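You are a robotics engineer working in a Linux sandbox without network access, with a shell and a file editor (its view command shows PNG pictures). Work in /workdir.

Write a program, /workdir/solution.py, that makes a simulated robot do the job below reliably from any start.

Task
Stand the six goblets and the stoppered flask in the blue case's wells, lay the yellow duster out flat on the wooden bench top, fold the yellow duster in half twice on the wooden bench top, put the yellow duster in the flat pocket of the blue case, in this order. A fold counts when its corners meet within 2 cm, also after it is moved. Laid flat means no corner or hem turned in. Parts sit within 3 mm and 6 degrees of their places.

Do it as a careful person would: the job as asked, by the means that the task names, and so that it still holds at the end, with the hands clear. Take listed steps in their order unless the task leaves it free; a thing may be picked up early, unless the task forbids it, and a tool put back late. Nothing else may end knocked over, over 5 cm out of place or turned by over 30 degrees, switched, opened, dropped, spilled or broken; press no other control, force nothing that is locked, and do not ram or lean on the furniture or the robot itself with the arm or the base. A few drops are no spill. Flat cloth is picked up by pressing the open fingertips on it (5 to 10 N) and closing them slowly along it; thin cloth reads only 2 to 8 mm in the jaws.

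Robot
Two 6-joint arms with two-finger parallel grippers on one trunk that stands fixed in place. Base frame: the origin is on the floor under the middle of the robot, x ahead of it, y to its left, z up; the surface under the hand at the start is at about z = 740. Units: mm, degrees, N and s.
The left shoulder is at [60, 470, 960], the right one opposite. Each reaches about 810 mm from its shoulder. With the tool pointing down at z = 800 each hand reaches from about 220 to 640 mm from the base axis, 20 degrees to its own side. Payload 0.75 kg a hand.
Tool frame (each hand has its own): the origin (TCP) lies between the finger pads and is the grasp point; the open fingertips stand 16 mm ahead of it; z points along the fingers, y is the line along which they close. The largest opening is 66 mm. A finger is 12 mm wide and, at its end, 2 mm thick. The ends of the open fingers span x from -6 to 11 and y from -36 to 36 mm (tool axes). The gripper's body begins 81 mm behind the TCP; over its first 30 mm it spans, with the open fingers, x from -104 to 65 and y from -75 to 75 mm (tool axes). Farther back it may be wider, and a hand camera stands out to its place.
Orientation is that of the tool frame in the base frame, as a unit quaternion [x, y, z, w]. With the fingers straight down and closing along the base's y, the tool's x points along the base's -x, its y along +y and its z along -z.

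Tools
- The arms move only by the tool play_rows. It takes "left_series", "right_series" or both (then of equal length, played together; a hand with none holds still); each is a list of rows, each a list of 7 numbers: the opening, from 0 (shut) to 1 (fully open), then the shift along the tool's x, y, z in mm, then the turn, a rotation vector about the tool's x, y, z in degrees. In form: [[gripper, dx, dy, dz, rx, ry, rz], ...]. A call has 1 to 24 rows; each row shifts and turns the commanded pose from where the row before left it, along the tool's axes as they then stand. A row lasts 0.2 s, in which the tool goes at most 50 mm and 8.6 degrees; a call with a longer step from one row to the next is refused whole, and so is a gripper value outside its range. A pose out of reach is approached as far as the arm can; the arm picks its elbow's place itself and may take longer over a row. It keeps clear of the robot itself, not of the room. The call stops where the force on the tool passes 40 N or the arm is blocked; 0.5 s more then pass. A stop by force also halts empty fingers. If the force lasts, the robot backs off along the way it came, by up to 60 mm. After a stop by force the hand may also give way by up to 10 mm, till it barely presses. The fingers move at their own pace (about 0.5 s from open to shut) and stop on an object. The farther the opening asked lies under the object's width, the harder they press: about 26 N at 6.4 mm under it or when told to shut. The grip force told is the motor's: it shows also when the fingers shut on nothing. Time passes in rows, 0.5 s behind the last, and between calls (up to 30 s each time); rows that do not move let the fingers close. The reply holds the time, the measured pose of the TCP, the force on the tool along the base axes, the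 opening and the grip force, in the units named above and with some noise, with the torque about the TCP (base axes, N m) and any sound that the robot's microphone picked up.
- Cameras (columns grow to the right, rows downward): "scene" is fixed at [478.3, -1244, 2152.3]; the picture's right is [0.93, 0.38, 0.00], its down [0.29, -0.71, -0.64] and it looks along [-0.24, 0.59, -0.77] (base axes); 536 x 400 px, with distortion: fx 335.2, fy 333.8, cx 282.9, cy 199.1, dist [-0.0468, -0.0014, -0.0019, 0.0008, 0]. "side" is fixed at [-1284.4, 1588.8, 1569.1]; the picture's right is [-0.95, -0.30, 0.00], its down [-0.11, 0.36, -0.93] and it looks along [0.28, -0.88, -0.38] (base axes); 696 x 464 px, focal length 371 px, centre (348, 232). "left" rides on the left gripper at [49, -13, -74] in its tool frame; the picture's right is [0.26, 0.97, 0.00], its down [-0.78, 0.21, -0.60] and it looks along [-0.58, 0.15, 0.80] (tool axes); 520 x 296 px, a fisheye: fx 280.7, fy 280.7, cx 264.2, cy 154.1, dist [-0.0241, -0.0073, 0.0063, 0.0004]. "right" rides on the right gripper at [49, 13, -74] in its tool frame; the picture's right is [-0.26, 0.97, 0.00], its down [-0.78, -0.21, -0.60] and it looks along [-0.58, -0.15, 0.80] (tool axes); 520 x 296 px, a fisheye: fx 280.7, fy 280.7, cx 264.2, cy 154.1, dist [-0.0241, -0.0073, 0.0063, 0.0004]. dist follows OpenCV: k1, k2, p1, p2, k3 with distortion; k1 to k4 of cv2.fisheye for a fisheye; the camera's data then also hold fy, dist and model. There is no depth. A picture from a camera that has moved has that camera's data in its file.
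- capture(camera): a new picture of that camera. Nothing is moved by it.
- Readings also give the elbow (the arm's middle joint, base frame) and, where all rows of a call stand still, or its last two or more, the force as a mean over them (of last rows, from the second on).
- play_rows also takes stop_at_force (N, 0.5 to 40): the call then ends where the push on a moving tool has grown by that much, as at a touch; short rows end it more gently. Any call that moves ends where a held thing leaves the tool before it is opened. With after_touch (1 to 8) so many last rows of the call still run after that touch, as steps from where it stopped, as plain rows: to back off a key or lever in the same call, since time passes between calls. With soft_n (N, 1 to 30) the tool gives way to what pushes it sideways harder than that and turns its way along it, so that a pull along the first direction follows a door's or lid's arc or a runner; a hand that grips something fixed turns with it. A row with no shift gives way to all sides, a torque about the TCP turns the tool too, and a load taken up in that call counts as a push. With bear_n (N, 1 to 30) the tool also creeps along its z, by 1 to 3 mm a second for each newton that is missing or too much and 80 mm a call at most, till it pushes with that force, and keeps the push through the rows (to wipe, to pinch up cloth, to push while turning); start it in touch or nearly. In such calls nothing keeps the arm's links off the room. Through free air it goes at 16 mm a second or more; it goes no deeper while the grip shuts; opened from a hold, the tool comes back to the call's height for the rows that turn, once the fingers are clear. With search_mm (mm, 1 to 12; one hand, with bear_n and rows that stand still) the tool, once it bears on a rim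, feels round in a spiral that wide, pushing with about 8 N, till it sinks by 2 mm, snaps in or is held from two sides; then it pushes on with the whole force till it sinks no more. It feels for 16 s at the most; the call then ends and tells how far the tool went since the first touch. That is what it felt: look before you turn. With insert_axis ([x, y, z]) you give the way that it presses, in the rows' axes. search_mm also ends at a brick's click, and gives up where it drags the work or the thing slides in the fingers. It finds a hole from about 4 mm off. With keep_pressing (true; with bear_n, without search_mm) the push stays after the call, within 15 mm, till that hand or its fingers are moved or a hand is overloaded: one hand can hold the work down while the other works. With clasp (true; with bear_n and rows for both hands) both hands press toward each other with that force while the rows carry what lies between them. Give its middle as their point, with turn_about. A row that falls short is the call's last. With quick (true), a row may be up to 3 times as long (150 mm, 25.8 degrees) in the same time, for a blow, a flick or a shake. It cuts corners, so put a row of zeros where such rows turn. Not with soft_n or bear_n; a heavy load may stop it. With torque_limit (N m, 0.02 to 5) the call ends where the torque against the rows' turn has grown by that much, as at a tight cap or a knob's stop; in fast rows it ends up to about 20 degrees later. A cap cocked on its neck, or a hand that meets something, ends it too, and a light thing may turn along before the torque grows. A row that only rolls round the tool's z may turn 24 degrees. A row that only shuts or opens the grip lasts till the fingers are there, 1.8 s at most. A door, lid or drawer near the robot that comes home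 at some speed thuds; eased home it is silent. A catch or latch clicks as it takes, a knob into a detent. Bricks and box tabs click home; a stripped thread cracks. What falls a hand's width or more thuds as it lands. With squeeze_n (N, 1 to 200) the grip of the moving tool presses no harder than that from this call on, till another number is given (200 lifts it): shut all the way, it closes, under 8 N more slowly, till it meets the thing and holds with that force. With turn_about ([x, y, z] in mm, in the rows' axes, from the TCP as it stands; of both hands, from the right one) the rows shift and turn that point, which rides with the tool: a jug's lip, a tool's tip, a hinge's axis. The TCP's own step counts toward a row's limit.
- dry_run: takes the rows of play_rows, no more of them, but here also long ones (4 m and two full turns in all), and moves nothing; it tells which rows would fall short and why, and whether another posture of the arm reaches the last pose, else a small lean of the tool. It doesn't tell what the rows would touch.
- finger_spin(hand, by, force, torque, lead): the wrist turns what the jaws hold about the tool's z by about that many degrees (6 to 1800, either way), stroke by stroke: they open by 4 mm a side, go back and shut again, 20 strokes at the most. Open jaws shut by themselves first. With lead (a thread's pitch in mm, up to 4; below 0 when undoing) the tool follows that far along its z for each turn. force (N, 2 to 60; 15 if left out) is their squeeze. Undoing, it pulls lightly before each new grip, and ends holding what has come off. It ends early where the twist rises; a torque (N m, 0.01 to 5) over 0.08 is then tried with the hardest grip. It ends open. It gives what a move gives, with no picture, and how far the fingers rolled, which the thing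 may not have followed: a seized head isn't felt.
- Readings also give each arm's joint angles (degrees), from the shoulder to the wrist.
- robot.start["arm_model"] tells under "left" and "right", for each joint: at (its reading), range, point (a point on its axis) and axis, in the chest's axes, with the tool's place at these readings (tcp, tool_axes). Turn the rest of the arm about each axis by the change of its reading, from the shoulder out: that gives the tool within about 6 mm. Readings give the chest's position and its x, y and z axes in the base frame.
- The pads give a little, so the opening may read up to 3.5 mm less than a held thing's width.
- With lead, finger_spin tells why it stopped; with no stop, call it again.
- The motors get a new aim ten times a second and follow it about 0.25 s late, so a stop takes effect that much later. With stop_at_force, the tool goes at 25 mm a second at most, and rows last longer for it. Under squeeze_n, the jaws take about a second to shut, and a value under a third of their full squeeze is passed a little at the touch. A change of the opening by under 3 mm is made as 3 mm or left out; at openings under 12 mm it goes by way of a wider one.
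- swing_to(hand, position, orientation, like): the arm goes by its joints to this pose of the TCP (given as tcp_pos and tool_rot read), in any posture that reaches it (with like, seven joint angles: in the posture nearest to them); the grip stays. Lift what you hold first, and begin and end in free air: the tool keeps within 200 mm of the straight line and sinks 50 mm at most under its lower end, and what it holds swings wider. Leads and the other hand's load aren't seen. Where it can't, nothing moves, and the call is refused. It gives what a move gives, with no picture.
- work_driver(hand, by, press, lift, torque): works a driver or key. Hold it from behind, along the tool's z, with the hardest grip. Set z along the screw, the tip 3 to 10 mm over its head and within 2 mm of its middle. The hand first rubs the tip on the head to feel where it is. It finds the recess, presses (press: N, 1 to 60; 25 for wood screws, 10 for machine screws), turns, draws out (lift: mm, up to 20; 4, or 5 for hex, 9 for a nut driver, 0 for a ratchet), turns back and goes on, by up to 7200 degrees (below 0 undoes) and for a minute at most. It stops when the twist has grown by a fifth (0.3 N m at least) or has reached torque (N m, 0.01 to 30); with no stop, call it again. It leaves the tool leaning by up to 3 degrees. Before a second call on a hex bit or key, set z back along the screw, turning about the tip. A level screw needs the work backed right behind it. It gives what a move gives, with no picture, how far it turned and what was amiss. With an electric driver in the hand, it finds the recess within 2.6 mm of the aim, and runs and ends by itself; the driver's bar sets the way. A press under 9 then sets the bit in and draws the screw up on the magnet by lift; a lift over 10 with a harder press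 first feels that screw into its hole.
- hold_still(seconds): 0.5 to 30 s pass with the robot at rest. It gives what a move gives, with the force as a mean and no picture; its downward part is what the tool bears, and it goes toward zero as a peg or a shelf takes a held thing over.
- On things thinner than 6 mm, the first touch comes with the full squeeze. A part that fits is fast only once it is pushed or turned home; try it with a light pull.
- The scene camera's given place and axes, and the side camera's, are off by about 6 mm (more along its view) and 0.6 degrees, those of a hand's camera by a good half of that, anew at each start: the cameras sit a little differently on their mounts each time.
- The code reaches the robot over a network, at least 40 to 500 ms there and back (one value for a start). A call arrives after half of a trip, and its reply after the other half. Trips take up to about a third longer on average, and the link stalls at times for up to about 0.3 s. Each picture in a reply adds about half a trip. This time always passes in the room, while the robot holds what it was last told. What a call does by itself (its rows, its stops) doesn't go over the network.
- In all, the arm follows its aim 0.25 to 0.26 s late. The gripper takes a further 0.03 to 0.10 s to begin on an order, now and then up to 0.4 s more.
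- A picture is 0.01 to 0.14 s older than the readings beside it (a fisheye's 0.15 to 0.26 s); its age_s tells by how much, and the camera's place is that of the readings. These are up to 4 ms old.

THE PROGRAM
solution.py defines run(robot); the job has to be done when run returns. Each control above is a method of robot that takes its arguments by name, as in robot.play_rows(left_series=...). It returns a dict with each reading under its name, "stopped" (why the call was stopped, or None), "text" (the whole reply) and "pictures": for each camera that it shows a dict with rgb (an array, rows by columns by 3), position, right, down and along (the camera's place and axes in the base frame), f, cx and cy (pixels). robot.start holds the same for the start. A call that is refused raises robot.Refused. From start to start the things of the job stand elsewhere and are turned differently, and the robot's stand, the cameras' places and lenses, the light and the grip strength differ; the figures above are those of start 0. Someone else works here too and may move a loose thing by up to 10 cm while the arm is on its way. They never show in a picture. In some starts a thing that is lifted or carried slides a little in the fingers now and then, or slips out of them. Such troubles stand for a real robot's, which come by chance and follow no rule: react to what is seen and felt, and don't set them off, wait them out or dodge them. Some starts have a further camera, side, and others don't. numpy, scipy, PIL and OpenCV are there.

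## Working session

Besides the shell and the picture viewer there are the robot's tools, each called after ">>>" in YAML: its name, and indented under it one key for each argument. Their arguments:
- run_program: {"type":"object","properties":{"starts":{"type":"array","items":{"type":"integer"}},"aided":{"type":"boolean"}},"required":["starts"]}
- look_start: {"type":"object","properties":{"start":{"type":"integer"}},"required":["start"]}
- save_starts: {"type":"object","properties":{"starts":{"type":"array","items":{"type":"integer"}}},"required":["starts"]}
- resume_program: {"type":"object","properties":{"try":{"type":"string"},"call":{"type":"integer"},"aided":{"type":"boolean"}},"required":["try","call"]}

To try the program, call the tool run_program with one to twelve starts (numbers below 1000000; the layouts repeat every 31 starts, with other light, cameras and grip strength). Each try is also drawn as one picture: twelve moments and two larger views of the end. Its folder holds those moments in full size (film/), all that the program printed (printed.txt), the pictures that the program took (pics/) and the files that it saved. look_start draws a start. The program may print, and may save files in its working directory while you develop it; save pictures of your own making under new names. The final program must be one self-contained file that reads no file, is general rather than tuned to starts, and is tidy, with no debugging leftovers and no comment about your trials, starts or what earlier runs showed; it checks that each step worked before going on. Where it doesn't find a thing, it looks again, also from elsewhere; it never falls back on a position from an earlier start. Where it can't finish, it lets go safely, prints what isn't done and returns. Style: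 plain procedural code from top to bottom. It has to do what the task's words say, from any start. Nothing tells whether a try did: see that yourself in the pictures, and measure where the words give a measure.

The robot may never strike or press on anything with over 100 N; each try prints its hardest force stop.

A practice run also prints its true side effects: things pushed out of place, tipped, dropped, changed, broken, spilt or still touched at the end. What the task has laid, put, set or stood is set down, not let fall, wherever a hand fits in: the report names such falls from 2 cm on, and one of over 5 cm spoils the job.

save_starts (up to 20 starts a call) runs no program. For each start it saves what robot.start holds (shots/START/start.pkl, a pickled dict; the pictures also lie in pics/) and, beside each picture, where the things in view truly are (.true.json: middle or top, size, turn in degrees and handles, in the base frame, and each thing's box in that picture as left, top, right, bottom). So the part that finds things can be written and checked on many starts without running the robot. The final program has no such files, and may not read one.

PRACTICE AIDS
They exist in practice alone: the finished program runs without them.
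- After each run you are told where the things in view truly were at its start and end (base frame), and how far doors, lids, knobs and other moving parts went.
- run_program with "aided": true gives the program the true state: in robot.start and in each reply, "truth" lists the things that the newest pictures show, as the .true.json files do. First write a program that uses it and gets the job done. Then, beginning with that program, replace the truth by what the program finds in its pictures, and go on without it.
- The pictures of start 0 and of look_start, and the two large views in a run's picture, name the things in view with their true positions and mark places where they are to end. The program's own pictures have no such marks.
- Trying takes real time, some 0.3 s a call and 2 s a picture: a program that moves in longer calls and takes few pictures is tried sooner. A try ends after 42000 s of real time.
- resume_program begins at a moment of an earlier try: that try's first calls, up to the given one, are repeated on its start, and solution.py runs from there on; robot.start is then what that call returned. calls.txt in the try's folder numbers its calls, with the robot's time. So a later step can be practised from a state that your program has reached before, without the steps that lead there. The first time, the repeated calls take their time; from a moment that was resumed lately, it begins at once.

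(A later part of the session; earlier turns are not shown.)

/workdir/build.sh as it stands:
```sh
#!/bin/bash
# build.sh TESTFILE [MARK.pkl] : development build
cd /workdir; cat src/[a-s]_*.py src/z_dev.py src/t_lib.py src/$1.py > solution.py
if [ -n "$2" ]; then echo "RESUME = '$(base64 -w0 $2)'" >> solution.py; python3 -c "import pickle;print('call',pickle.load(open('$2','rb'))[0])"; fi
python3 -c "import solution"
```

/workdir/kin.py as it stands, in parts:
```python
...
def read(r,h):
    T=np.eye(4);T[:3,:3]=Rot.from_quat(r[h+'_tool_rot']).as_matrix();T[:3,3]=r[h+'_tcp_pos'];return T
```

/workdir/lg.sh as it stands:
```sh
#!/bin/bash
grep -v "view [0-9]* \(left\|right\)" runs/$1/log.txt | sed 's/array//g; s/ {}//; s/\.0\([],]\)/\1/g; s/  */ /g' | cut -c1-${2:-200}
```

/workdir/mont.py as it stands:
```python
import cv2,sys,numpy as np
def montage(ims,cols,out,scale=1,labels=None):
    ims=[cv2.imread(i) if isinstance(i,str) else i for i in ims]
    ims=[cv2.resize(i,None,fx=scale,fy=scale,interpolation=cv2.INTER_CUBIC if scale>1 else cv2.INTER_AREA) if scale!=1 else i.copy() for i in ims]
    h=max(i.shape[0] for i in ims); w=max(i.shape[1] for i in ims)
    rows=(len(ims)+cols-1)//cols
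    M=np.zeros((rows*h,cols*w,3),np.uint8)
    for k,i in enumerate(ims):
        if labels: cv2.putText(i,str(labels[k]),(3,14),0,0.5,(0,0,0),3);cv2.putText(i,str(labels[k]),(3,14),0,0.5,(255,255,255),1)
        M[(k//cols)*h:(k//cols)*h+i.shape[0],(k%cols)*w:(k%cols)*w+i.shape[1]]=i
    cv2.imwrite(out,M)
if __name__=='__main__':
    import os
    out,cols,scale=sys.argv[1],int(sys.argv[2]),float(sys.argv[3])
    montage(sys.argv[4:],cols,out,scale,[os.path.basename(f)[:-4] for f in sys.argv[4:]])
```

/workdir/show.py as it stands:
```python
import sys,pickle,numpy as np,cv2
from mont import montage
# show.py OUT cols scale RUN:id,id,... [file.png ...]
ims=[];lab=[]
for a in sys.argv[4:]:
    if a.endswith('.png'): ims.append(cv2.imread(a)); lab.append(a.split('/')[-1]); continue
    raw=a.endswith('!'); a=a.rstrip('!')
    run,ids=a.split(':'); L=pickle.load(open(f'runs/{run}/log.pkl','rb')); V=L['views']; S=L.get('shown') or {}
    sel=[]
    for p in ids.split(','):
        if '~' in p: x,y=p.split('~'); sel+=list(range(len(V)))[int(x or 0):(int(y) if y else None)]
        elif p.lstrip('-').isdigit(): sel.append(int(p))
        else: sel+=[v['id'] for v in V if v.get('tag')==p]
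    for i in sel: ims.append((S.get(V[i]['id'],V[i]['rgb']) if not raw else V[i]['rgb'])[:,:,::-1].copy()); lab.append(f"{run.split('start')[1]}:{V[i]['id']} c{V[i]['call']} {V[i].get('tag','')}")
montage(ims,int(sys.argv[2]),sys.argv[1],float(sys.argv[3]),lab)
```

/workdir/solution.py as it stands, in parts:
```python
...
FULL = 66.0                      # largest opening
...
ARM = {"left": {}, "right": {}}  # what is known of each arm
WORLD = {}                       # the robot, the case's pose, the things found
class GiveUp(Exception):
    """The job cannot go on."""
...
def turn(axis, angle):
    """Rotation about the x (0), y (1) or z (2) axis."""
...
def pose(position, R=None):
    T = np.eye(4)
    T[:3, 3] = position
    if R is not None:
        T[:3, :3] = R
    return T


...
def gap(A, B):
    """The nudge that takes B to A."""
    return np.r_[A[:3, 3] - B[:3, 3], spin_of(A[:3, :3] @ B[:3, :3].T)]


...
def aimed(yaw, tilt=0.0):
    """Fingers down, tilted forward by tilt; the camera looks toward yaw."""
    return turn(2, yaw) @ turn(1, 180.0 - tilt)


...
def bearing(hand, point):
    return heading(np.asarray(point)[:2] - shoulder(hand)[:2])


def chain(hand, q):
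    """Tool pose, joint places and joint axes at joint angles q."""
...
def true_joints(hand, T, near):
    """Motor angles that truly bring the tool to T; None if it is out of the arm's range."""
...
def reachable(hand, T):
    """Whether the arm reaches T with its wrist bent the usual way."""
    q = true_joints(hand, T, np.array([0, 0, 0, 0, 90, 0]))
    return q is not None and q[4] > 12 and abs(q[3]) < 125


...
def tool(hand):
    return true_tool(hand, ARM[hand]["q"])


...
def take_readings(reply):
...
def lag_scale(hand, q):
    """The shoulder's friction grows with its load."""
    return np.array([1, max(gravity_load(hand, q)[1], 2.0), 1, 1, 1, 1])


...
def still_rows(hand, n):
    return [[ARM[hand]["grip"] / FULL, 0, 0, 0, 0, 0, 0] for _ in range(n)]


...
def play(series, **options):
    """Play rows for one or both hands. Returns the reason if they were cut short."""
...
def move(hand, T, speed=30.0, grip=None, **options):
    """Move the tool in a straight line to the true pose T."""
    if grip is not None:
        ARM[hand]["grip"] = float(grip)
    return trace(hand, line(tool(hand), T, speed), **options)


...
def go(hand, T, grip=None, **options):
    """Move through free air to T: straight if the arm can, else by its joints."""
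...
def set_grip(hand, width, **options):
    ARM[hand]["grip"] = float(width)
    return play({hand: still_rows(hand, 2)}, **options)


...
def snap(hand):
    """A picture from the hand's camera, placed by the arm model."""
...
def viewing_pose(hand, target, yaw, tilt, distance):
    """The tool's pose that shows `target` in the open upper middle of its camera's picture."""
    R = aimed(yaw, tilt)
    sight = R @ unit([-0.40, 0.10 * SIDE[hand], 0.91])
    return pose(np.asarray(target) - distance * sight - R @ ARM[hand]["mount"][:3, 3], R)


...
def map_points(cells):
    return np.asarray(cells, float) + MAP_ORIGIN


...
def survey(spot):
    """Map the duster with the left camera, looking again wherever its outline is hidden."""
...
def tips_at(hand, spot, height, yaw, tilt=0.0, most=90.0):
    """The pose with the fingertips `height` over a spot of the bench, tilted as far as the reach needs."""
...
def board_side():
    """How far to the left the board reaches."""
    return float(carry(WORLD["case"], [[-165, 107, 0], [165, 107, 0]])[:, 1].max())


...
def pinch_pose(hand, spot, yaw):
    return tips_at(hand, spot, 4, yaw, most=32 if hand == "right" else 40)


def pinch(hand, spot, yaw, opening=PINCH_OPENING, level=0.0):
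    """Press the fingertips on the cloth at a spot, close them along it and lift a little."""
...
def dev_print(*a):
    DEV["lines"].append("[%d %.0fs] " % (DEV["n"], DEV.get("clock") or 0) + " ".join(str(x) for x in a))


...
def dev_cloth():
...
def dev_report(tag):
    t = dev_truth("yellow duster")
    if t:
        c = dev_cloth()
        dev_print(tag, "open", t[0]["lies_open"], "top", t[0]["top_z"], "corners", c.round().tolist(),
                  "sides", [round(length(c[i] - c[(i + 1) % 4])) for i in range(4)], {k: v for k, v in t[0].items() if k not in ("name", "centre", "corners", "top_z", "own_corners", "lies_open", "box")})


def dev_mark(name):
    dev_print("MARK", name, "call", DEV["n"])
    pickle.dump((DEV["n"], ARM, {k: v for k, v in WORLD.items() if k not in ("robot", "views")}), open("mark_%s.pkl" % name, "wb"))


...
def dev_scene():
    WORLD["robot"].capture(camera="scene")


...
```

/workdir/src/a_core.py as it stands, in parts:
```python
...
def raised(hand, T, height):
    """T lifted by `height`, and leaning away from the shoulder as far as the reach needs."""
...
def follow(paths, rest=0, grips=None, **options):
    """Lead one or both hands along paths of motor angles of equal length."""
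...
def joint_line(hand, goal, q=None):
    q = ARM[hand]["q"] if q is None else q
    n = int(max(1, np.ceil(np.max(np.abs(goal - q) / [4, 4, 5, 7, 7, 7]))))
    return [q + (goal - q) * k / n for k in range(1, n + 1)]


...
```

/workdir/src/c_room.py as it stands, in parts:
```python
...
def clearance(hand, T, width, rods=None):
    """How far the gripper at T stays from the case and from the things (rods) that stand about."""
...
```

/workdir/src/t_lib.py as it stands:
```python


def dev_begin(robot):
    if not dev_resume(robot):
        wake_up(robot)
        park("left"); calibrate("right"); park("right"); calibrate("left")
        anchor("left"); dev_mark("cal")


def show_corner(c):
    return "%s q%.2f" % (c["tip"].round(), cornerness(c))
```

```bash
cd /workdir
cat >> src/t_lib.py <<'EOF'


BENT_BACK = np.array([0, 0, 0, 0, -40, 0])


def swing(hand, T, near=None):
    arm = ARM[hand]
    q = true_joints(hand, T, arm["q"] if near is None else near)
    if q is None:
        raise GiveUp("swing out of reach")
    C = chain(hand, q + arm["lag"].mean(0) * lag_scale(hand, q))[0]
    take_readings(WORLD["robot"].swing_to(
        hand=hand, position=C[:3, 3].tolist(), orientation=Rotation.from_matrix(C[:3, :3]).as_quat().tolist(),
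        like=[float(a) for a in (q[0], q[1], 0, q[2], q[3], q[4], q[5])]))
    arm.update(command=C, anchored=True)
    dev_print("swing", hand, q.round(), "miss", gap(tool(hand), T).round(1))


def truth_now(tag):
    dev_scene(); dev_report(tag)
    return dev_cloth()
EOF
cat > src/t_air1.py <<'EOF'


def main(robot):
    dev_begin(robot)
    shape = survey(np.array([500.0, 320.0])); dev_report("heap")
    depth = cv2.distanceTransform(shape["patch"].astype(np.uint8), cv2.DIST_L2, 5)
    spot = map_points(np.unravel_index(depth.argmax(), depth.shape))
    pinch("left", pinch_pose("left", spot, bearing("left", spot)))
    H = np.array([350.0, board_side() + 85])
    go("left", raised("left", tool("left"), 280))
    go("left", tips_at("left", H, 400, bearing("left", H)), rest=8)
    c = truth_now("hung"); P = c[c[:, 2].argmin()]
    go("left", tips_at("left", H, 400 + 900 - P[2], bearing("left", H)), rest=8)
    dev_mark("hung")
    c = truth_now("hung"); P = c[c[:, 2].argmin()]
    yaw = bearing("right", P)
    set_grip("right", FULL)
    for dy, back in ((-25, 170), (25, 170), (0, 90)):
        R = aimed(yaw + dy, 100)
        swing("right", pose(P + [0, 0, 14] - back * R[:, 2], R), BENT_BACK); snap("right"); dev_report("seen")
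    c = truth_now("hung"); P = c[c[:, 2].argmin()]
    R = aimed(yaw, 100)
    move("right", pose(P + [0, 0, 16] - 4 * R[:, 2], R), speed=15, rest=2); snap("right"); dev_report("at")
    set_grip("right", 0); set_grip("right", 0); dev_print("width", ARM["right"]["width"], "tool", tool("right")[:3, 3].round()); snap("right"); dev_report("shut")
    dev_mark("air1")
    # left comes down and aside, right rolls and rises
    low = tips_at("left", H + [30, 150], 200, bearing("left", H))
    go("left", low)
    swing("right", pose([*H, 1000], aimed(bearing("right", H), 90) @ turn(2, 90)))
    set_grip("left", FULL)
    go("left", pose([300, 430, 1010], aimed(0)))
    truth_now("released")
    swing("right", pose([*H, 1190], aimed(bearing("right", H), 90) @ turn(2, 140)))
    play({"right": still_rows("right", 8)}); dev_mark("corner1")
    truth_now("corner1"); dev_print("width", ARM["right"]["width"], "tool", tool("right")[:3, 3].round())
    for yaw in (-130, -90, -45, 0):
        for tilt in (50, 40, 30, 60):
            T = viewing_pose("left", [*H, 960], yaw, tilt, 300)
            if reachable("left", T):
                go("left", T, rest=2); snap("left"); dev_report("seen"); break
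EOF
./build.sh t_air1 && cat > v/chk.py <<'EOF'
import sys,pickle; sys.path.insert(0,'/workdir')
from solution import *
n,arm,world=pickle.load(open('/workdir/runs/011_start5/mark_cal.pkl','rb'))
for h in ARM: ARM[h].update(arm[h])
WORLD.update(world)
for bs in (-10,90):
    H=np.array([350.,bs+85]); P=np.r_[H,900]
    for h in (400,460,520): T=tips_at("left",H,h,bearing("left",H)); print(h,None if T is None else np.degrees(np.arccos(-T[2,2])))
    yaw=bearing("right",P)
    for dy,back in ((-25,170),(25,170),(0,90),(0,4)):
        R=aimed(yaw+dy,100); T=pose(P+[0,0,14]-back*R[:,2],R); print(true_joints("right",T,BENT_BACK),clearance("right",T,66))
    for z,r in((1000,90),(1190,140)): print(true_joints("right",pose([*H,z],aimed(bearing("right",H),90)@turn(2,r)),BENT_BACK))
    for yaw in (-130,-90,-45,0): print(yaw,[reachable("left",viewing_pose("left",[*H,960],yaw,t,300)) for t in (30,40,50,60)],[true_joints("left",viewing_pose("left",[*H,960],yaw,t,300),BENT_BACK) for t in (40,)])
EOF
python3 v/chk.py
```

```text
400 15.999999999999995
460 27.999999999999996
520 40.000000000000014
[ 90.3  42.8 122.   51.7 -91.3  -8.6] 63.44978443946911
[ 33.9  42.5 122.5 -52.4 -91.1  15.5] 44.313379667781305
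[ 62.1  40.3 121.9  -0.3 -82.6   3.4] 40.032799262192114
[ 62.1  44.7 102.5  -0.4 -67.5   3.4] 50.29221477890406
[ 62.1  27.5 103.8  -0.1 -41.7  93.2]
[ 62.2  12.1  87.6   1.9 -10.1 141.1]
-130 [np.True_, np.True_, np.True_, np.True_] [array([  15.8,   31.4,   51.8,   41.5,  110.9, -103.3])]
-90 [np.True_, np.True_, np.True_, np.True_] [array([ 15.4, -12.1, 111.4,  43. ,  73.4, -82.8])]
-45 [np.True_, np.True_, np.True_, np.True_] [array([ 69.3, -31.3, 127.1, -18.3,  49.3,  34.7])]
0 [np.True_, np.True_, np.True_, np.True_] [array([ 91.1,   9.5,  85.6, -37.4,  87.6,  95.6])]
400 0.0
460 11.999999999999988
520 27.999999999999996
[ 88.   48.6 102.9  46.7 -80.9 -17.4] 63.44978443946911
[ 43.6  48.3 103.4 -47.6 -80.8  24.2] 39.55142234793403
[ 65.9  47.6 100.3  -0.4 -68.2   3.4] 36.40463720274199
[ 65.8  56.   75.7  -0.4 -52.    3.4] 51.06871553372566
[ 65.9  41.6  77.1  -0.1 -29.1  93. ]
[ 65.9  31.4  57.6 -17.4   0.7 160.3]
-130 [np.True_, np.True_, np.True_, np.True_] [array([   4.5,   26.5,   60.1,   37.9,  115.1, -115.2])]
-90 [np.True_, np.True_, np.True_, np.True_] [array([ -4.4, -14.1, 113.3,  42.7,  86.1, -98. ])]
-45 [np.True_, np.True_, np.True_, np.True_] [array([ 50.6, -50.4, 136.9,  -2.2,  54.4,   8.6])]
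0 [np.True_, np.True_, np.True_, np.True_] [array([ 91.5,  -9.2, 108.3, -37.6,  84.9,  98.5])]
```

```bash
cd /workdir && ls runs | tail -3 && tail -42 solution.py | head -5
```

```text
022_start5
023_start5
024_start5
    dev_scene(); dev_report(tag)
    return dev_cloth()


def main(robot):
```

>>> run_program:
  starts: [0,5]
  aided: true

```text
start 0: the program ran to its end; ended at 63 s after 42 calls; force stops 0; side effects: duster is still touched; picture: runs/025_start0/film.png
truly, at the start (base frame, mm): small goblet middle [298.0, -294.0, 782.0], turned -166.0 degrees; small goblet middle [320.0, -360.0, 782.0], turned -90.0 degrees; small goblet middle [403.0, -401.0, 782.0], turned -44.0 degrees; small goblet middle [371.0, -333.0, 782.0], turned 104.0 degrees; small goblet middle [476.0, -309.0, 782.0], turned 21.0 degrees; small goblet middle [460.0, -360.0, 782.0], turned -90.0 degrees; engraved flask middle [555.0, -275.0, 805.0], turned -90.0 degrees; flask stopper middle [586.0, -402.0, 771.0], turned -147.0 degrees; yellow duster middle [487.0, 283.0, 756.0], its own corners [[417.0, 275.0, 741.0], [419.0, 335.0, 764.0], [610.0, 336.0, 741.0], [460.0, 209.0, 745.0]], 25% lying open; wooden bench top top [630.0, 10.0, 740.0], turned 90.0 degrees; flat pocket of the blue case top [384.0, -117.0, 756.0], turned 90.0 degrees; goblet set board middle [445.0, -210.0, 753.0], turned -90.0 degrees; blue presentation case middle [445.0, -117.0, 767.0], turned -90.0 degrees; goblet set leaflet middle [797.0, -202.0, 873.0], turned -97.0 degrees
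truly, at the end (base frame, mm): small goblet middle [298.0, -294.0, 782.0], turned -166.0 degrees; small goblet middle [320.0, -360.0, 782.0], turned -90.0 degrees; small goblet middle [403.0, -401.0, 782.0], turned -44.0 degrees; small goblet middle [371.0, -333.0, 782.0], turned 104.0 degrees; small goblet middle [476.0, -309.0, 782.0], turned 21.0 degrees; small goblet middle [460.0, -360.0, 782.0], turned -90.0 degrees; engraved flask middle [555.0, -275.0, 805.0], turned -90.0 degrees; flask stopper middle [586.0, -402.0, 771.0], turned -147.0 degrees; yellow duster middle [351.0, 99.0, 1031.0], its own corners [[326.0, 138.0, 904.0], [363.0, 98.0, 920.0], [388.0, 36.0, 1026.0], [326.0, 63.0, 989.0]], 13% lying open; wooden bench top top [630.0, 10.0, 740.0], turned 90.0 degrees; flat pocket of the blue case top [384.0, -117.0, 756.0], turned 90.0 degrees; goblet set board middle [445.0, -210.0, 753.0], turned -90.0 degrees; blue presentation case middle [445.0, -117.0, 767.0], turned -90.0 degrees
3]).as_quat().tolist(),
        ^^^^^^^^^^^^^^^^^^^^^^^^^^^^^^^^^^^^^^^^^^^^^^^^^^^^^^^^^^^^^^^^^^^^^^^^^^^^^^^^^^^^^^^^^^^^^^^^^^^^^^
        like=[float(a) for a in (q[0], q[1], 0, q[2], q[3], q[4], q[5])]))
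        ^^^^^^^^^^^^^^^^^^^^^^^^^^^^^^^^^^^^^^^^^^^^^^^^^^^^^^^^^^^^^^^^^
  File "solution.py", line 1353, in call
    r = getattr(self._r, name)(**k)
           ~~~~~~~~~~~~^^
Refused: it found no way there; nothing moved

start 5: the program ran to its end; ended at 72 s after 48 calls; force stops 0; side effects: duster is still touched; picture: runs/025_start5/film.png
truly, at the start (base frame, mm): small goblet middle [320.0, -175.0, 782.0], turned -90.0 degrees; small goblet middle [544.0, -304.0, 782.0], turned 91.0 degrees; small goblet middle [402.0, -183.0, 782.0], turned 148.0 degrees; small goblet middle [356.0, -273.0, 782.0], turned -117.0 degrees; small goblet middle [473.0, -201.0, 782.0], turned 78.0 degrees; small goblet middle [460.0, -260.0, 782.0], turned -90.0 degrees; engraved flask middle [555.0, -175.0, 805.0], turned -90.0 degrees; flask stopper middle [523.0, -251.0, 771.0], turned -90.0 degrees; yellow duster middle [470.0, 350.0, 756.0], its own corners [[368.0, 333.0, 741.0], [398.0, 370.0, 766.0], [571.0, 409.0, 741.0], [481.0, 261.0, 741.0]], 28% lying open; wooden bench top top [630.0, 110.0, 740.0], turned 90.0 degrees; flat pocket of the blue case top [385.0, -17.0, 756.0], turned 90.0 degrees; goblet set board middle [445.0, -110.0, 753.0], turned -90.0 degrees; blue presentation case middle [445.0, -17.0, 767.0], turned -90.0 degrees
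truly, at the end (base frame, mm): small goblet middle [320.0, -175.0, 782.0], turned -90.0 degrees; small goblet middle [544.0, -304.0, 782.0], turned 91.0 degrees; small goblet middle [402.0, -183.0, 782.0], turned 148.0 degrees; small goblet middle [356.0, -273.0, 782.0], turned -117.0 degrees; small goblet middle [473.0, -201.0, 782.0], turned 78.0 degrees; small goblet middle [460.0, -260.0, 782.0], turned -90.0 degrees; engraved flask middle [555.0, -175.0, 805.0], turned -90.0 degrees; flask stopper middle [523.0, -251.0, 771.0], turned -90.0 degrees; yellow duster middle [342.0, 185.0, 1030.0], its own corners [[354.0, 159.0, 899.0], [315.0, 236.0, 925.0], [382.0, 142.0, 1026.0], [362.0, 172.0, 974.0]], 14% lying open; wooden bench top top [630.0, 110.0, 740.0], turned 90.0 degrees; flat pocket of the blue case top [385.0, -17.0, 756.0], turned 90.0 degrees; goblet set board middle [445.0, -110.0, 753.0], turned -90.0 degrees; blue presentation case middle [445.0, -17.0, 767.0], turned -90.0 degrees
3]).as_quat().tolist(),
        ^^^^^^^^^^^^^^^^^^^^^^^^^^^^^^^^^^^^^^^^^^^^^^^^^^^^^^^^^^^^^^^^^^^^^^^^^^^^^^^^^^^^^^^^^^^^^^^^^^^^^^
        like=[float(a) for a in (q[0], q[1], 0, q[2], q[3], q[4], q[5])]))
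        ^^^^^^^^^^^^^^^^^^^^^^^^^^^^^^^^^^^^^^^^^^^^^^^^^^^^^^^^^^^^^^^^^
  File "solution.py", line 1353, in call
    r = getattr(self._r, name)(**k)
           ~~~~~~~~~~~~^^
Refused: it found no way there; nothing moved
```

```bash
cd /workdir && ./lg.sh 025_start5 220 | head -20; ./lg.sh 025_start0 220 | head -12; python3 show.py v/a.png 3 1.0 025_start5:-3,-2,-1 025_start0:map runs/025_start0/film/11*.png runs/025_start5/film/11*.png
```

```text
[30 41s] MARK cal call 30
[34 48s] map view 14 n 5 area 21083.0 open 0.28
[34 48s] heap open 0.28 top 793.0 corners [[363, 335, 741], [393, 372, 766], [566, 412, 741], [477, 264, 741]] sides [54, 179, 173, 134]
[38 55s] pinch left [497. 377. 744.] yaw -12 tilt 0 down [ 0.8 1.2 -2.6 -0.1 0.1 0.1] [-5.9 1.7 9.8]
[39 60s] shut [ 2.5 0.1 -2.2 -0.1 -0.3 0.1] width 1.7
[44 68s] hung open 0.14 top 1152.0 corners [[350, 159, 916], [307, 235, 941], [379, 143, 1043], [358, 173, 990]] sides [91, 155, 64, 76]
[45 71s] MARK hung call 45
[46 71s] hung open 0.14 top 1135.0 corners [[354, 161, 899], [310, 237, 925], [379, 144, 1026], [360, 175, 974]] sides [92, 153, 63, 77]
[48 72s] Traceback (most recent call last):
 File "solution.py", line 1430, in run
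 main(Spy(robot))
 ~~~~^^^^^^^^^^^^
 File "solution.py", line 1516, in main
 swing("right", pose(P + [0, 0, 14] - back * R[:, 2], R), BENT_BACK); snap("right"); dev_report("seen")
 ~~~~~^^^^^^^^^^^^^^^^^^^^^^^^^^^^^^^^^^^^^^^^^^^^^^^^^^^^^^^^^^^^^^
 File "solution.py", line 1487, in swing
 take_readings(WORLD["robot"].swing_to(
 ~~~~~~~~~~~~~~~~~~~~~~~^
 hand=hand, position=C[:3, 3].tolist(), orientation=Rotation.from_matrix(C[:3, :3]).as_quat().tolist(),
 ^^^^^^^^^^^^^^^^^^^^^^^^^^^^^^^^^^^^^^^^^^^^^^^^^^^^^^^^^^^^^^^^^^^^^^^^^^^^^^^^^^^^^^^^^^^^^^^^^^^^^^
[26 36s] MARK cal call 26
[28 39s] map view 11 n 5 area 20161.0 open 0.25
[28 39s] heap open 0.25 top 792.0 corners [[403, 283, 741], [404, 343, 764], [595, 347, 741], [447, 218, 745]] sides [64, 192, 197, 79]
[31 45s] pinch left [526. 310. 744.] yaw -19 tilt 0 down [ 1.7 1. -0.9 -0.2 -0.7 0.2] [-2.6 1. 9.5]
[32 48s] stopped: stopped in row 7 (left hand): the held thing left the tool; the commanded pose is now the measured one
[33 50s] shut [ 6.5 3.1 -0.7 -0.1 -1.5 0.6] width 1.9
[38 59s] hung open 0.14 top 1152.0 corners [[314, 143, 924], [356, 103, 941], [381, 40, 1050], [318, 67, 1010]] sides [60, 129, 80, 115]
[39 61s] MARK hung call 39
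[40 61s] hung open 0.13 top 1132.0 corners [[319, 147, 904], [354, 105, 921], [378, 44, 1026], [316, 71, 988]] sides [57, 124, 78, 113]
[42 63s] Traceback (most recent call last):
 File "solution.py", line 1430, in run
 main(Spy(robot))
```

View /workdir/v/a.png

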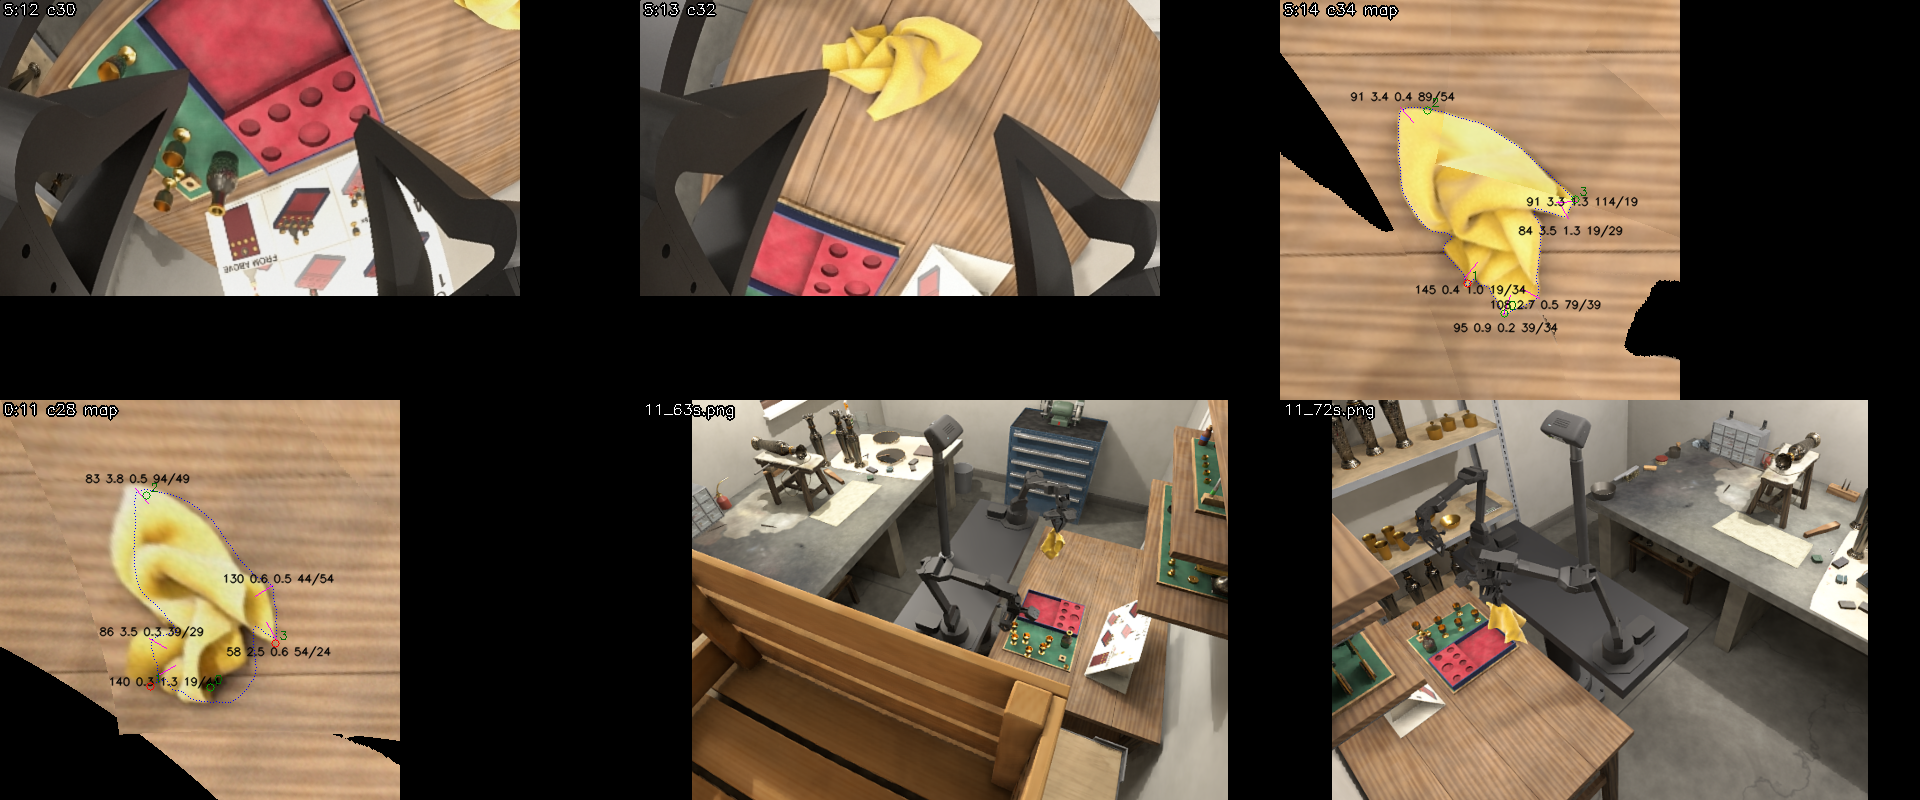

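```bash
cd /workdir && python3 - <<'EOF'
import json,numpy as np,glob
for s in range(31):
    for f in sorted(glob.glob(f'shots/{s}/pics/*.true.json')):
        t=[x for x in json.load(open(f))['things'] if x['name']=='yellow duster']
        b=[x for x in json.load(open(f))['things'] if x['name']=='goblet set board']
        if t and b:
            t=t[0]; c=np.array(t['own_corners']); print(s,b[0]['centre'][1],t['centre'][:2],t['lies_open'],t['top_z'],[round(np.linalg.norm(c[i]-c[(i+1)%4])) for i in range(4)],c[:,2], round(np.degrees(np.arctan2(*(c[2]-c[0])[1::-1])))); break
EOF
python3 - <<'EOF'
import re
p='/workdir/src/t_lib.py'; s=open(p).read()
a=s.index('def swing('); b=s.index('def truth_now')
s=s[:a]+'''def swing(hand, T, near=None, **options):
    q = true_joints(hand, T, ARM[hand]["q"] if near is None else near)
    if q is None:
        raise GiveUp("swing out of reach")
    why = follow({hand: joint_line(hand, q)}, rest=2, **options)
    dev_print("swing", hand, q.round(), ARM[hand]["q"].round(), "miss", gap(tool(hand), T).round(1))


'''+s[b:]
open(p,'w').write(s)
p='/workdir/src/t_air1.py'; s=open(p).read()
a=s.index('    shape = survey'); b=s.index('    c = truth_now("hung"); P = c[c[:, 2].argmin()]\n    yaw')
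s=s[:a]+'    H = np.array([350.0, board_side() + 85])\n'+s[b:]
s=s.replace('''    for dy, back in ((-25, 170), (25, 170), (0, 90)):
        R = aimed(yaw + dy, 100)
        swing("right", pose(P + [0, 0, 14] - back * R[:, 2], R), BENT_BACK)''','''    swing("right", pose([330, -200, 1000], aimed(45, 10)))
    for dy, back in ((0, 170), (-50, 120), (50, 120), (0, 70)):
        R = aimed(yaw, 90)
        swing("right", pose(P + [0, 0, 14] - back * R[:, 2] + dy * R[:, 1], R), BENT_BACK)''').replace("R = aimed(yaw, 100)","R = aimed(yaw, 90)")
open(p,'w').write(s)
EOF
./build.sh t_air1 runs/025_start5/mark_hung.pkl
```

```text
0 -210.0 [487.0, 283.0] 0.25 792.0 [64, 192, 197, 79] [741. 764. 741. 745.] 18
1 -160.0 [497.0, 329.0] 0.28 798.0 [76, 183, 177, 99] [741. 750. 741. 747.] 31
2 -110.0 [533.0, 387.0] 0.31 794.0 [69, 197, 170, 99] [741. 758. 741. 748.] 48
3 -110.0 [518.0, 335.0] 0.29 796.0 [80, 170, 132, 103] [741. 741. 741. 741.] 15
4 -160.0 [582.0, 328.0] 0.29 793.0 [82, 162, 134, 119] [751. 741. 741. 741.] 41
5 -110.0 [470.0, 350.0] 0.28 793.0 [54, 179, 173, 134] [741. 766. 741. 741.] 21
6 -160.0 [561.0, 275.0] 0.26 790.0 [68, 164, 145, 112] [741. 767. 741. 741.] 12
7 -160.0 [554.0, 333.0] 0.26 794.0 [77, 161, 114, 158] [741. 746. 741. 741.] 5
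8 -160.0 [564.0, 308.0] 0.3 794.0 [84, 162, 164, 75] [741. 756. 741. 742.] 43
9 -110.0 [578.0, 420.0] 0.28 795.0 [69, 183, 173, 97] [741. 768. 741. 752.] 51
10 -160.0 [537.0, 264.0] 0.22 806.0 [73, 171, 109, 112] [741. 743. 741. 741.] 6
11 -110.0 [557.0, 317.0] 0.27 785.0 [71, 178, 156, 77] [741. 758. 741. 741.] 46
12 -160.0 [559.0, 341.0] 0.25 800.0 [78, 170, 161, 87] [741. 757. 741. 746.] 31
13 -210.0 [555.0, 274.0] 0.25 790.0 [76, 153, 136, 132] [741. 769. 741. 741.] 5
14 -160.0 [581.0, 344.0] 0.27 795.0 [78, 176, 132, 96] [741. 741. 741. 741.] -3
15 -160.0 [502.0, 283.0] 0.3 797.0 [66, 190, 151, 127] [741. 762. 741. 745.] 8
16 -160.0 [492.0, 280.0] 0.26 796.0 [78, 181, 138, 137] [741. 751. 741. 741.] 36
17 -160.0 [562.0, 282.0] 0.29 792.0 [80, 173, 136, 102] [741. 741. 741. 741.] 23
18 -160.0 [559.0, 329.0] 0.27 789.0 [68, 190, 159, 123] [741. 764. 744. 741.] 49
19 -210.0 [553.0, 290.0] 0.28 795.0 [96, 165, 169, 91] [741. 748. 741. 741.] 43
20 -160.0 [505.0, 269.0] 0.24 799.0 [80, 170, 135, 80] [741. 757. 742. 741.] 33
21 -110.0 [498.0, 394.0] 0.29 794.0 [57, 186, 166, 118] [741. 762. 741. 744.] -5
22 -210.0 [566.0, 228.0] 0.31 792.0 [76, 164, 167, 91] [741. 760. 741. 747.] 44
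23 -110.0 [575.0, 370.0] 0.27 797.0 [73, 185, 143, 102] [741. 745. 741. 741.] 44
24 -110.0 [486.0, 386.0] 0.25 804.0 [76, 170, 152, 162] [746. 771. 741. 746.] 36
25 -160.0 [594.0, 249.0] 0.27 792.0 [75, 155, 149, 135] [741. 756. 741. 741.] 10
26 -160.0 [520.0, 326.0] 0.28 790.0 [75, 173, 147, 98] [741. 765. 741. 747.] -1
27 -160.0 [547.0, 369.0] 0.29 791.0 [84, 177, 151, 111] [741. 741. 741. 741.] 31
28 -160.0 [489.0, 257.0] 0.28 792.0 [80, 181, 141, 98] [741. 756. 741. 741.] 32
29 -210.0 [576.0, 250.0] 0.24 790.0 [71, 175, 116, 119] [741. 759. 741. 741.] 5
30 -160.0 [552.0, 335.0] 0.27 796.0 [78, 161, 138, 134] [741. 752. 741. 741.] 18
call 45
```

>>> resume_program:
  try: "025_start5"
  call: 45
  aided: true

```text
start 5: the program ran to its end; ended at 122 s after 33 calls; force stops 0; side effects: duster is still touched; picture: runs/026_start5/film.png
truly, at the start (base frame, mm): small goblet middle [320.0, -175.0, 782.0], turned -90.0 degrees; small goblet middle [544.0, -304.0, 782.0], turned 91.0 degrees; small goblet middle [402.0, -183.0, 782.0], turned 148.0 degrees; small goblet middle [356.0, -273.0, 782.0], turned -117.0 degrees; small goblet middle [473.0, -201.0, 782.0], turned 78.0 degrees; small goblet middle [460.0, -260.0, 782.0], turned -90.0 degrees; engraved flask middle [555.0, -175.0, 805.0], turned -90.0 degrees; flask stopper middle [523.0, -251.0, 771.0], turned -90.0 degrees; yellow duster middle [470.0, 350.0, 756.0], its own corners [[368.0, 333.0, 741.0], [398.0, 370.0, 766.0], [571.0, 409.0, 741.0], [481.0, 261.0, 741.0]], 28% lying open; wooden bench top top [630.0, 110.0, 740.0], turned 90.0 degrees; flat pocket of the blue case top [385.0, -17.0, 756.0], turned 90.0 degrees; goblet set board middle [445.0, -110.0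, 753.0], turned -90.0 degrees; blue presentation case middle [445.0, -17.0, 767.0], turned -90.0 degrees
truly, at the end (base frame, mm): small goblet middle [320.0, -175.0, 782.0], turned -90.0 degrees; small goblet middle [544.0, -304.0, 782.0], turned 91.0 degrees; small goblet middle [402.0, -183.0, 782.0], turned 148.0 degrees; small goblet middle [356.0, -273.0, 782.0], turned -117.0 degrees; small goblet middle [473.0, -201.0, 782.0], turned 78.0 degrees; small goblet middle [460.0, -260.0, 782.0], turned -90.0 degrees; engraved flask middle [555.0, -175.0, 805.0], turned -90.0 degrees; flask stopper middle [523.0, -251.0, 771.0], turned -90.0 degrees; yellow duster middle [364.0, 199.0, 1021.0], its own corners [[348.0, 183.0, 1205.0], [405.0, 166.0, 991.0], [374.0, 226.0, 846.0], [337.0, 233.0, 947.0]], 11% lying open; wooden bench top top [630.0, 110.0, 740.0], turned 90.0 degrees; flat pocket of the blue case top [385.0, -17.0, 756.0], turned 90.0 degrees
```

```bash
cd /workdir && ./lg.sh 026_start5 220 ; python3 - <<'EOF'
import pickle,numpy as np,cv2
from mont import montage
V=pickle.load(open('/workdir/runs/026_start5/log.pkl','rb'))['views']
montage([v['rgb'][::-1,::-1,::-1].copy() for v in V],4,'/workdir/v/a.png',0.95,[str(v['id'])+v['hand'] for v in V])
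EOF
```

```text
[46 71s] hung open 0.14 top 1135.0 corners [[354, 161, 899], [310, 237, 925], [379, 144, 1026], [360, 175, 974]] sides [92, 153, 63, 77]
[48 75s] swing right [ 45. -1. 104. -1. 67. 4.] [ 45. -2. 104. -1. 67. 4.] miss [-0.9 -0.9 0.2 -0.2 -0.2 0.2]
[49 80s] swing right [ 65. 31. 125. -0. -66. 3.] [ 65. 31. 125. -0. -66. 3.] miss [-0.7 0.9 -0.3 -0.2 -0.1 0.1]
[50 80s] seen open 0.14 top 1136.0 corners [[351, 161, 899], [310, 237, 925], [379, 144, 1027], [358, 174, 974]] sides [90, 154, 64, 76]
[51 82s] swing right [ 58. 35. 113. -9. -59. 8.] [ 57. 35. 113. -9. -59. 8.] miss [ 1. -0.7 0.3 -0. -0. -0. ]
[52 82s] seen open 0.14 top 1135.0 corners [[352, 160, 899], [311, 237, 925], [380, 144, 1026], [359, 174, 974]] sides [91, 153, 63, 77]
[53 84s] swing right [ 73. 36. 113. 9. -59. -1.] [ 73. 36. 112. 9. -59. -1.] miss [-0.6 4. -1.1 0. -0.1 0.1]
[54 84s] seen open 0.14 top 1135.0 corners [[352, 160, 899], [310, 237, 925], [380, 143, 1026], [359, 174, 974]] sides [91, 154, 64, 77]
[55 86s] swing right [ 65. 41. 101. -0. -52. 3.] [ 65. 41. 101. -0. -52. 3.] miss [ 2.7 -0.3 -0.3 0.1 0.1 -0.2]
[56 86s] seen open 0.14 top 1135.0 corners [[352, 160, 899], [310, 237, 925], [380, 143, 1027], [359, 174, 974]] sides [91, 155, 65, 77]
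[57 86s] hung open 0.14 top 1135.0 corners [[352, 160, 899], [311, 237, 925], [380, 143, 1027], [359, 174, 974]] sides [91, 154, 65, 77]
[59 89s] at open 0.14 top 1136.0 corners [[351, 160, 899], [310, 237, 925], [379, 144, 1027], [358, 174, 974]] sides [91, 154, 64, 77]
[61 92s] width 1.3 tool [352. 158. 913.]
[62 92s] shut open 0.14 top 1136.0 corners [[354, 163, 900], [308, 236, 925], [380, 144, 1027], [363, 177, 974]] sides [90, 155, 64, 76]
[62 92s] MARK air1 call 62
[64 98s] swing right [ 66. 42. 76. -0. -29. 93.] [ 66. 42. 76. 1. -28. 93.] miss [ 1.4 -0. -1.6 -0.1 0.3 -0.3]
[67 102s] released open 0.14 top 1014.0 corners [[343, 187, 1002], [375, 155, 812], [404, 276, 743], [330, 167, 758]] sides [195, 142, 133, 245]
[68 106s] swing right [ 66. 32. 56. -12. 1. 155.] [ 66. 33. 56. -2. 1. 145.] miss [ 1.7 0.4 -1.3 0.1 -0. 0.1]
[69 108s] MARK corner1 call 69
[70 108s] corner1 open 0.11 top 1199.0 corners [[345, 186, 1199], [402, 168, 984], [370, 228, 839], [334, 235, 940]] sides [223, 160, 107, 264]
[70 108s] width 1.3 tool [ 351. 179. 1189.]
[72 113s] seen open 0.12 top 1202.0 corners [[345, 185, 1202], [402, 168, 987], [370, 228, 842], [334, 236, 943]] sides [223, 160, 108, 264]
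[74 116s] seen open 0.12 top 1203.0 corners [[344, 185, 1203], [402, 168, 988], [370, 228, 844], [333, 235, 945]] sides [223, 159, 108, 263]
[76 119s] seen open 0.11 top 1204.0 corners [[344, 185, 1204], [402, 168, 990], [370, 228, 845], [333, 235, 946]] sides [222, 160, 108, 263]
[78 122s] seen open 0.11 top 1205.0 corners [[344, 185, 1205], [402, 168, 991], [370, 228, 846], [333, 235, 947]] sides [222, 160, 108, 263]
[78 122s] real time 115
```

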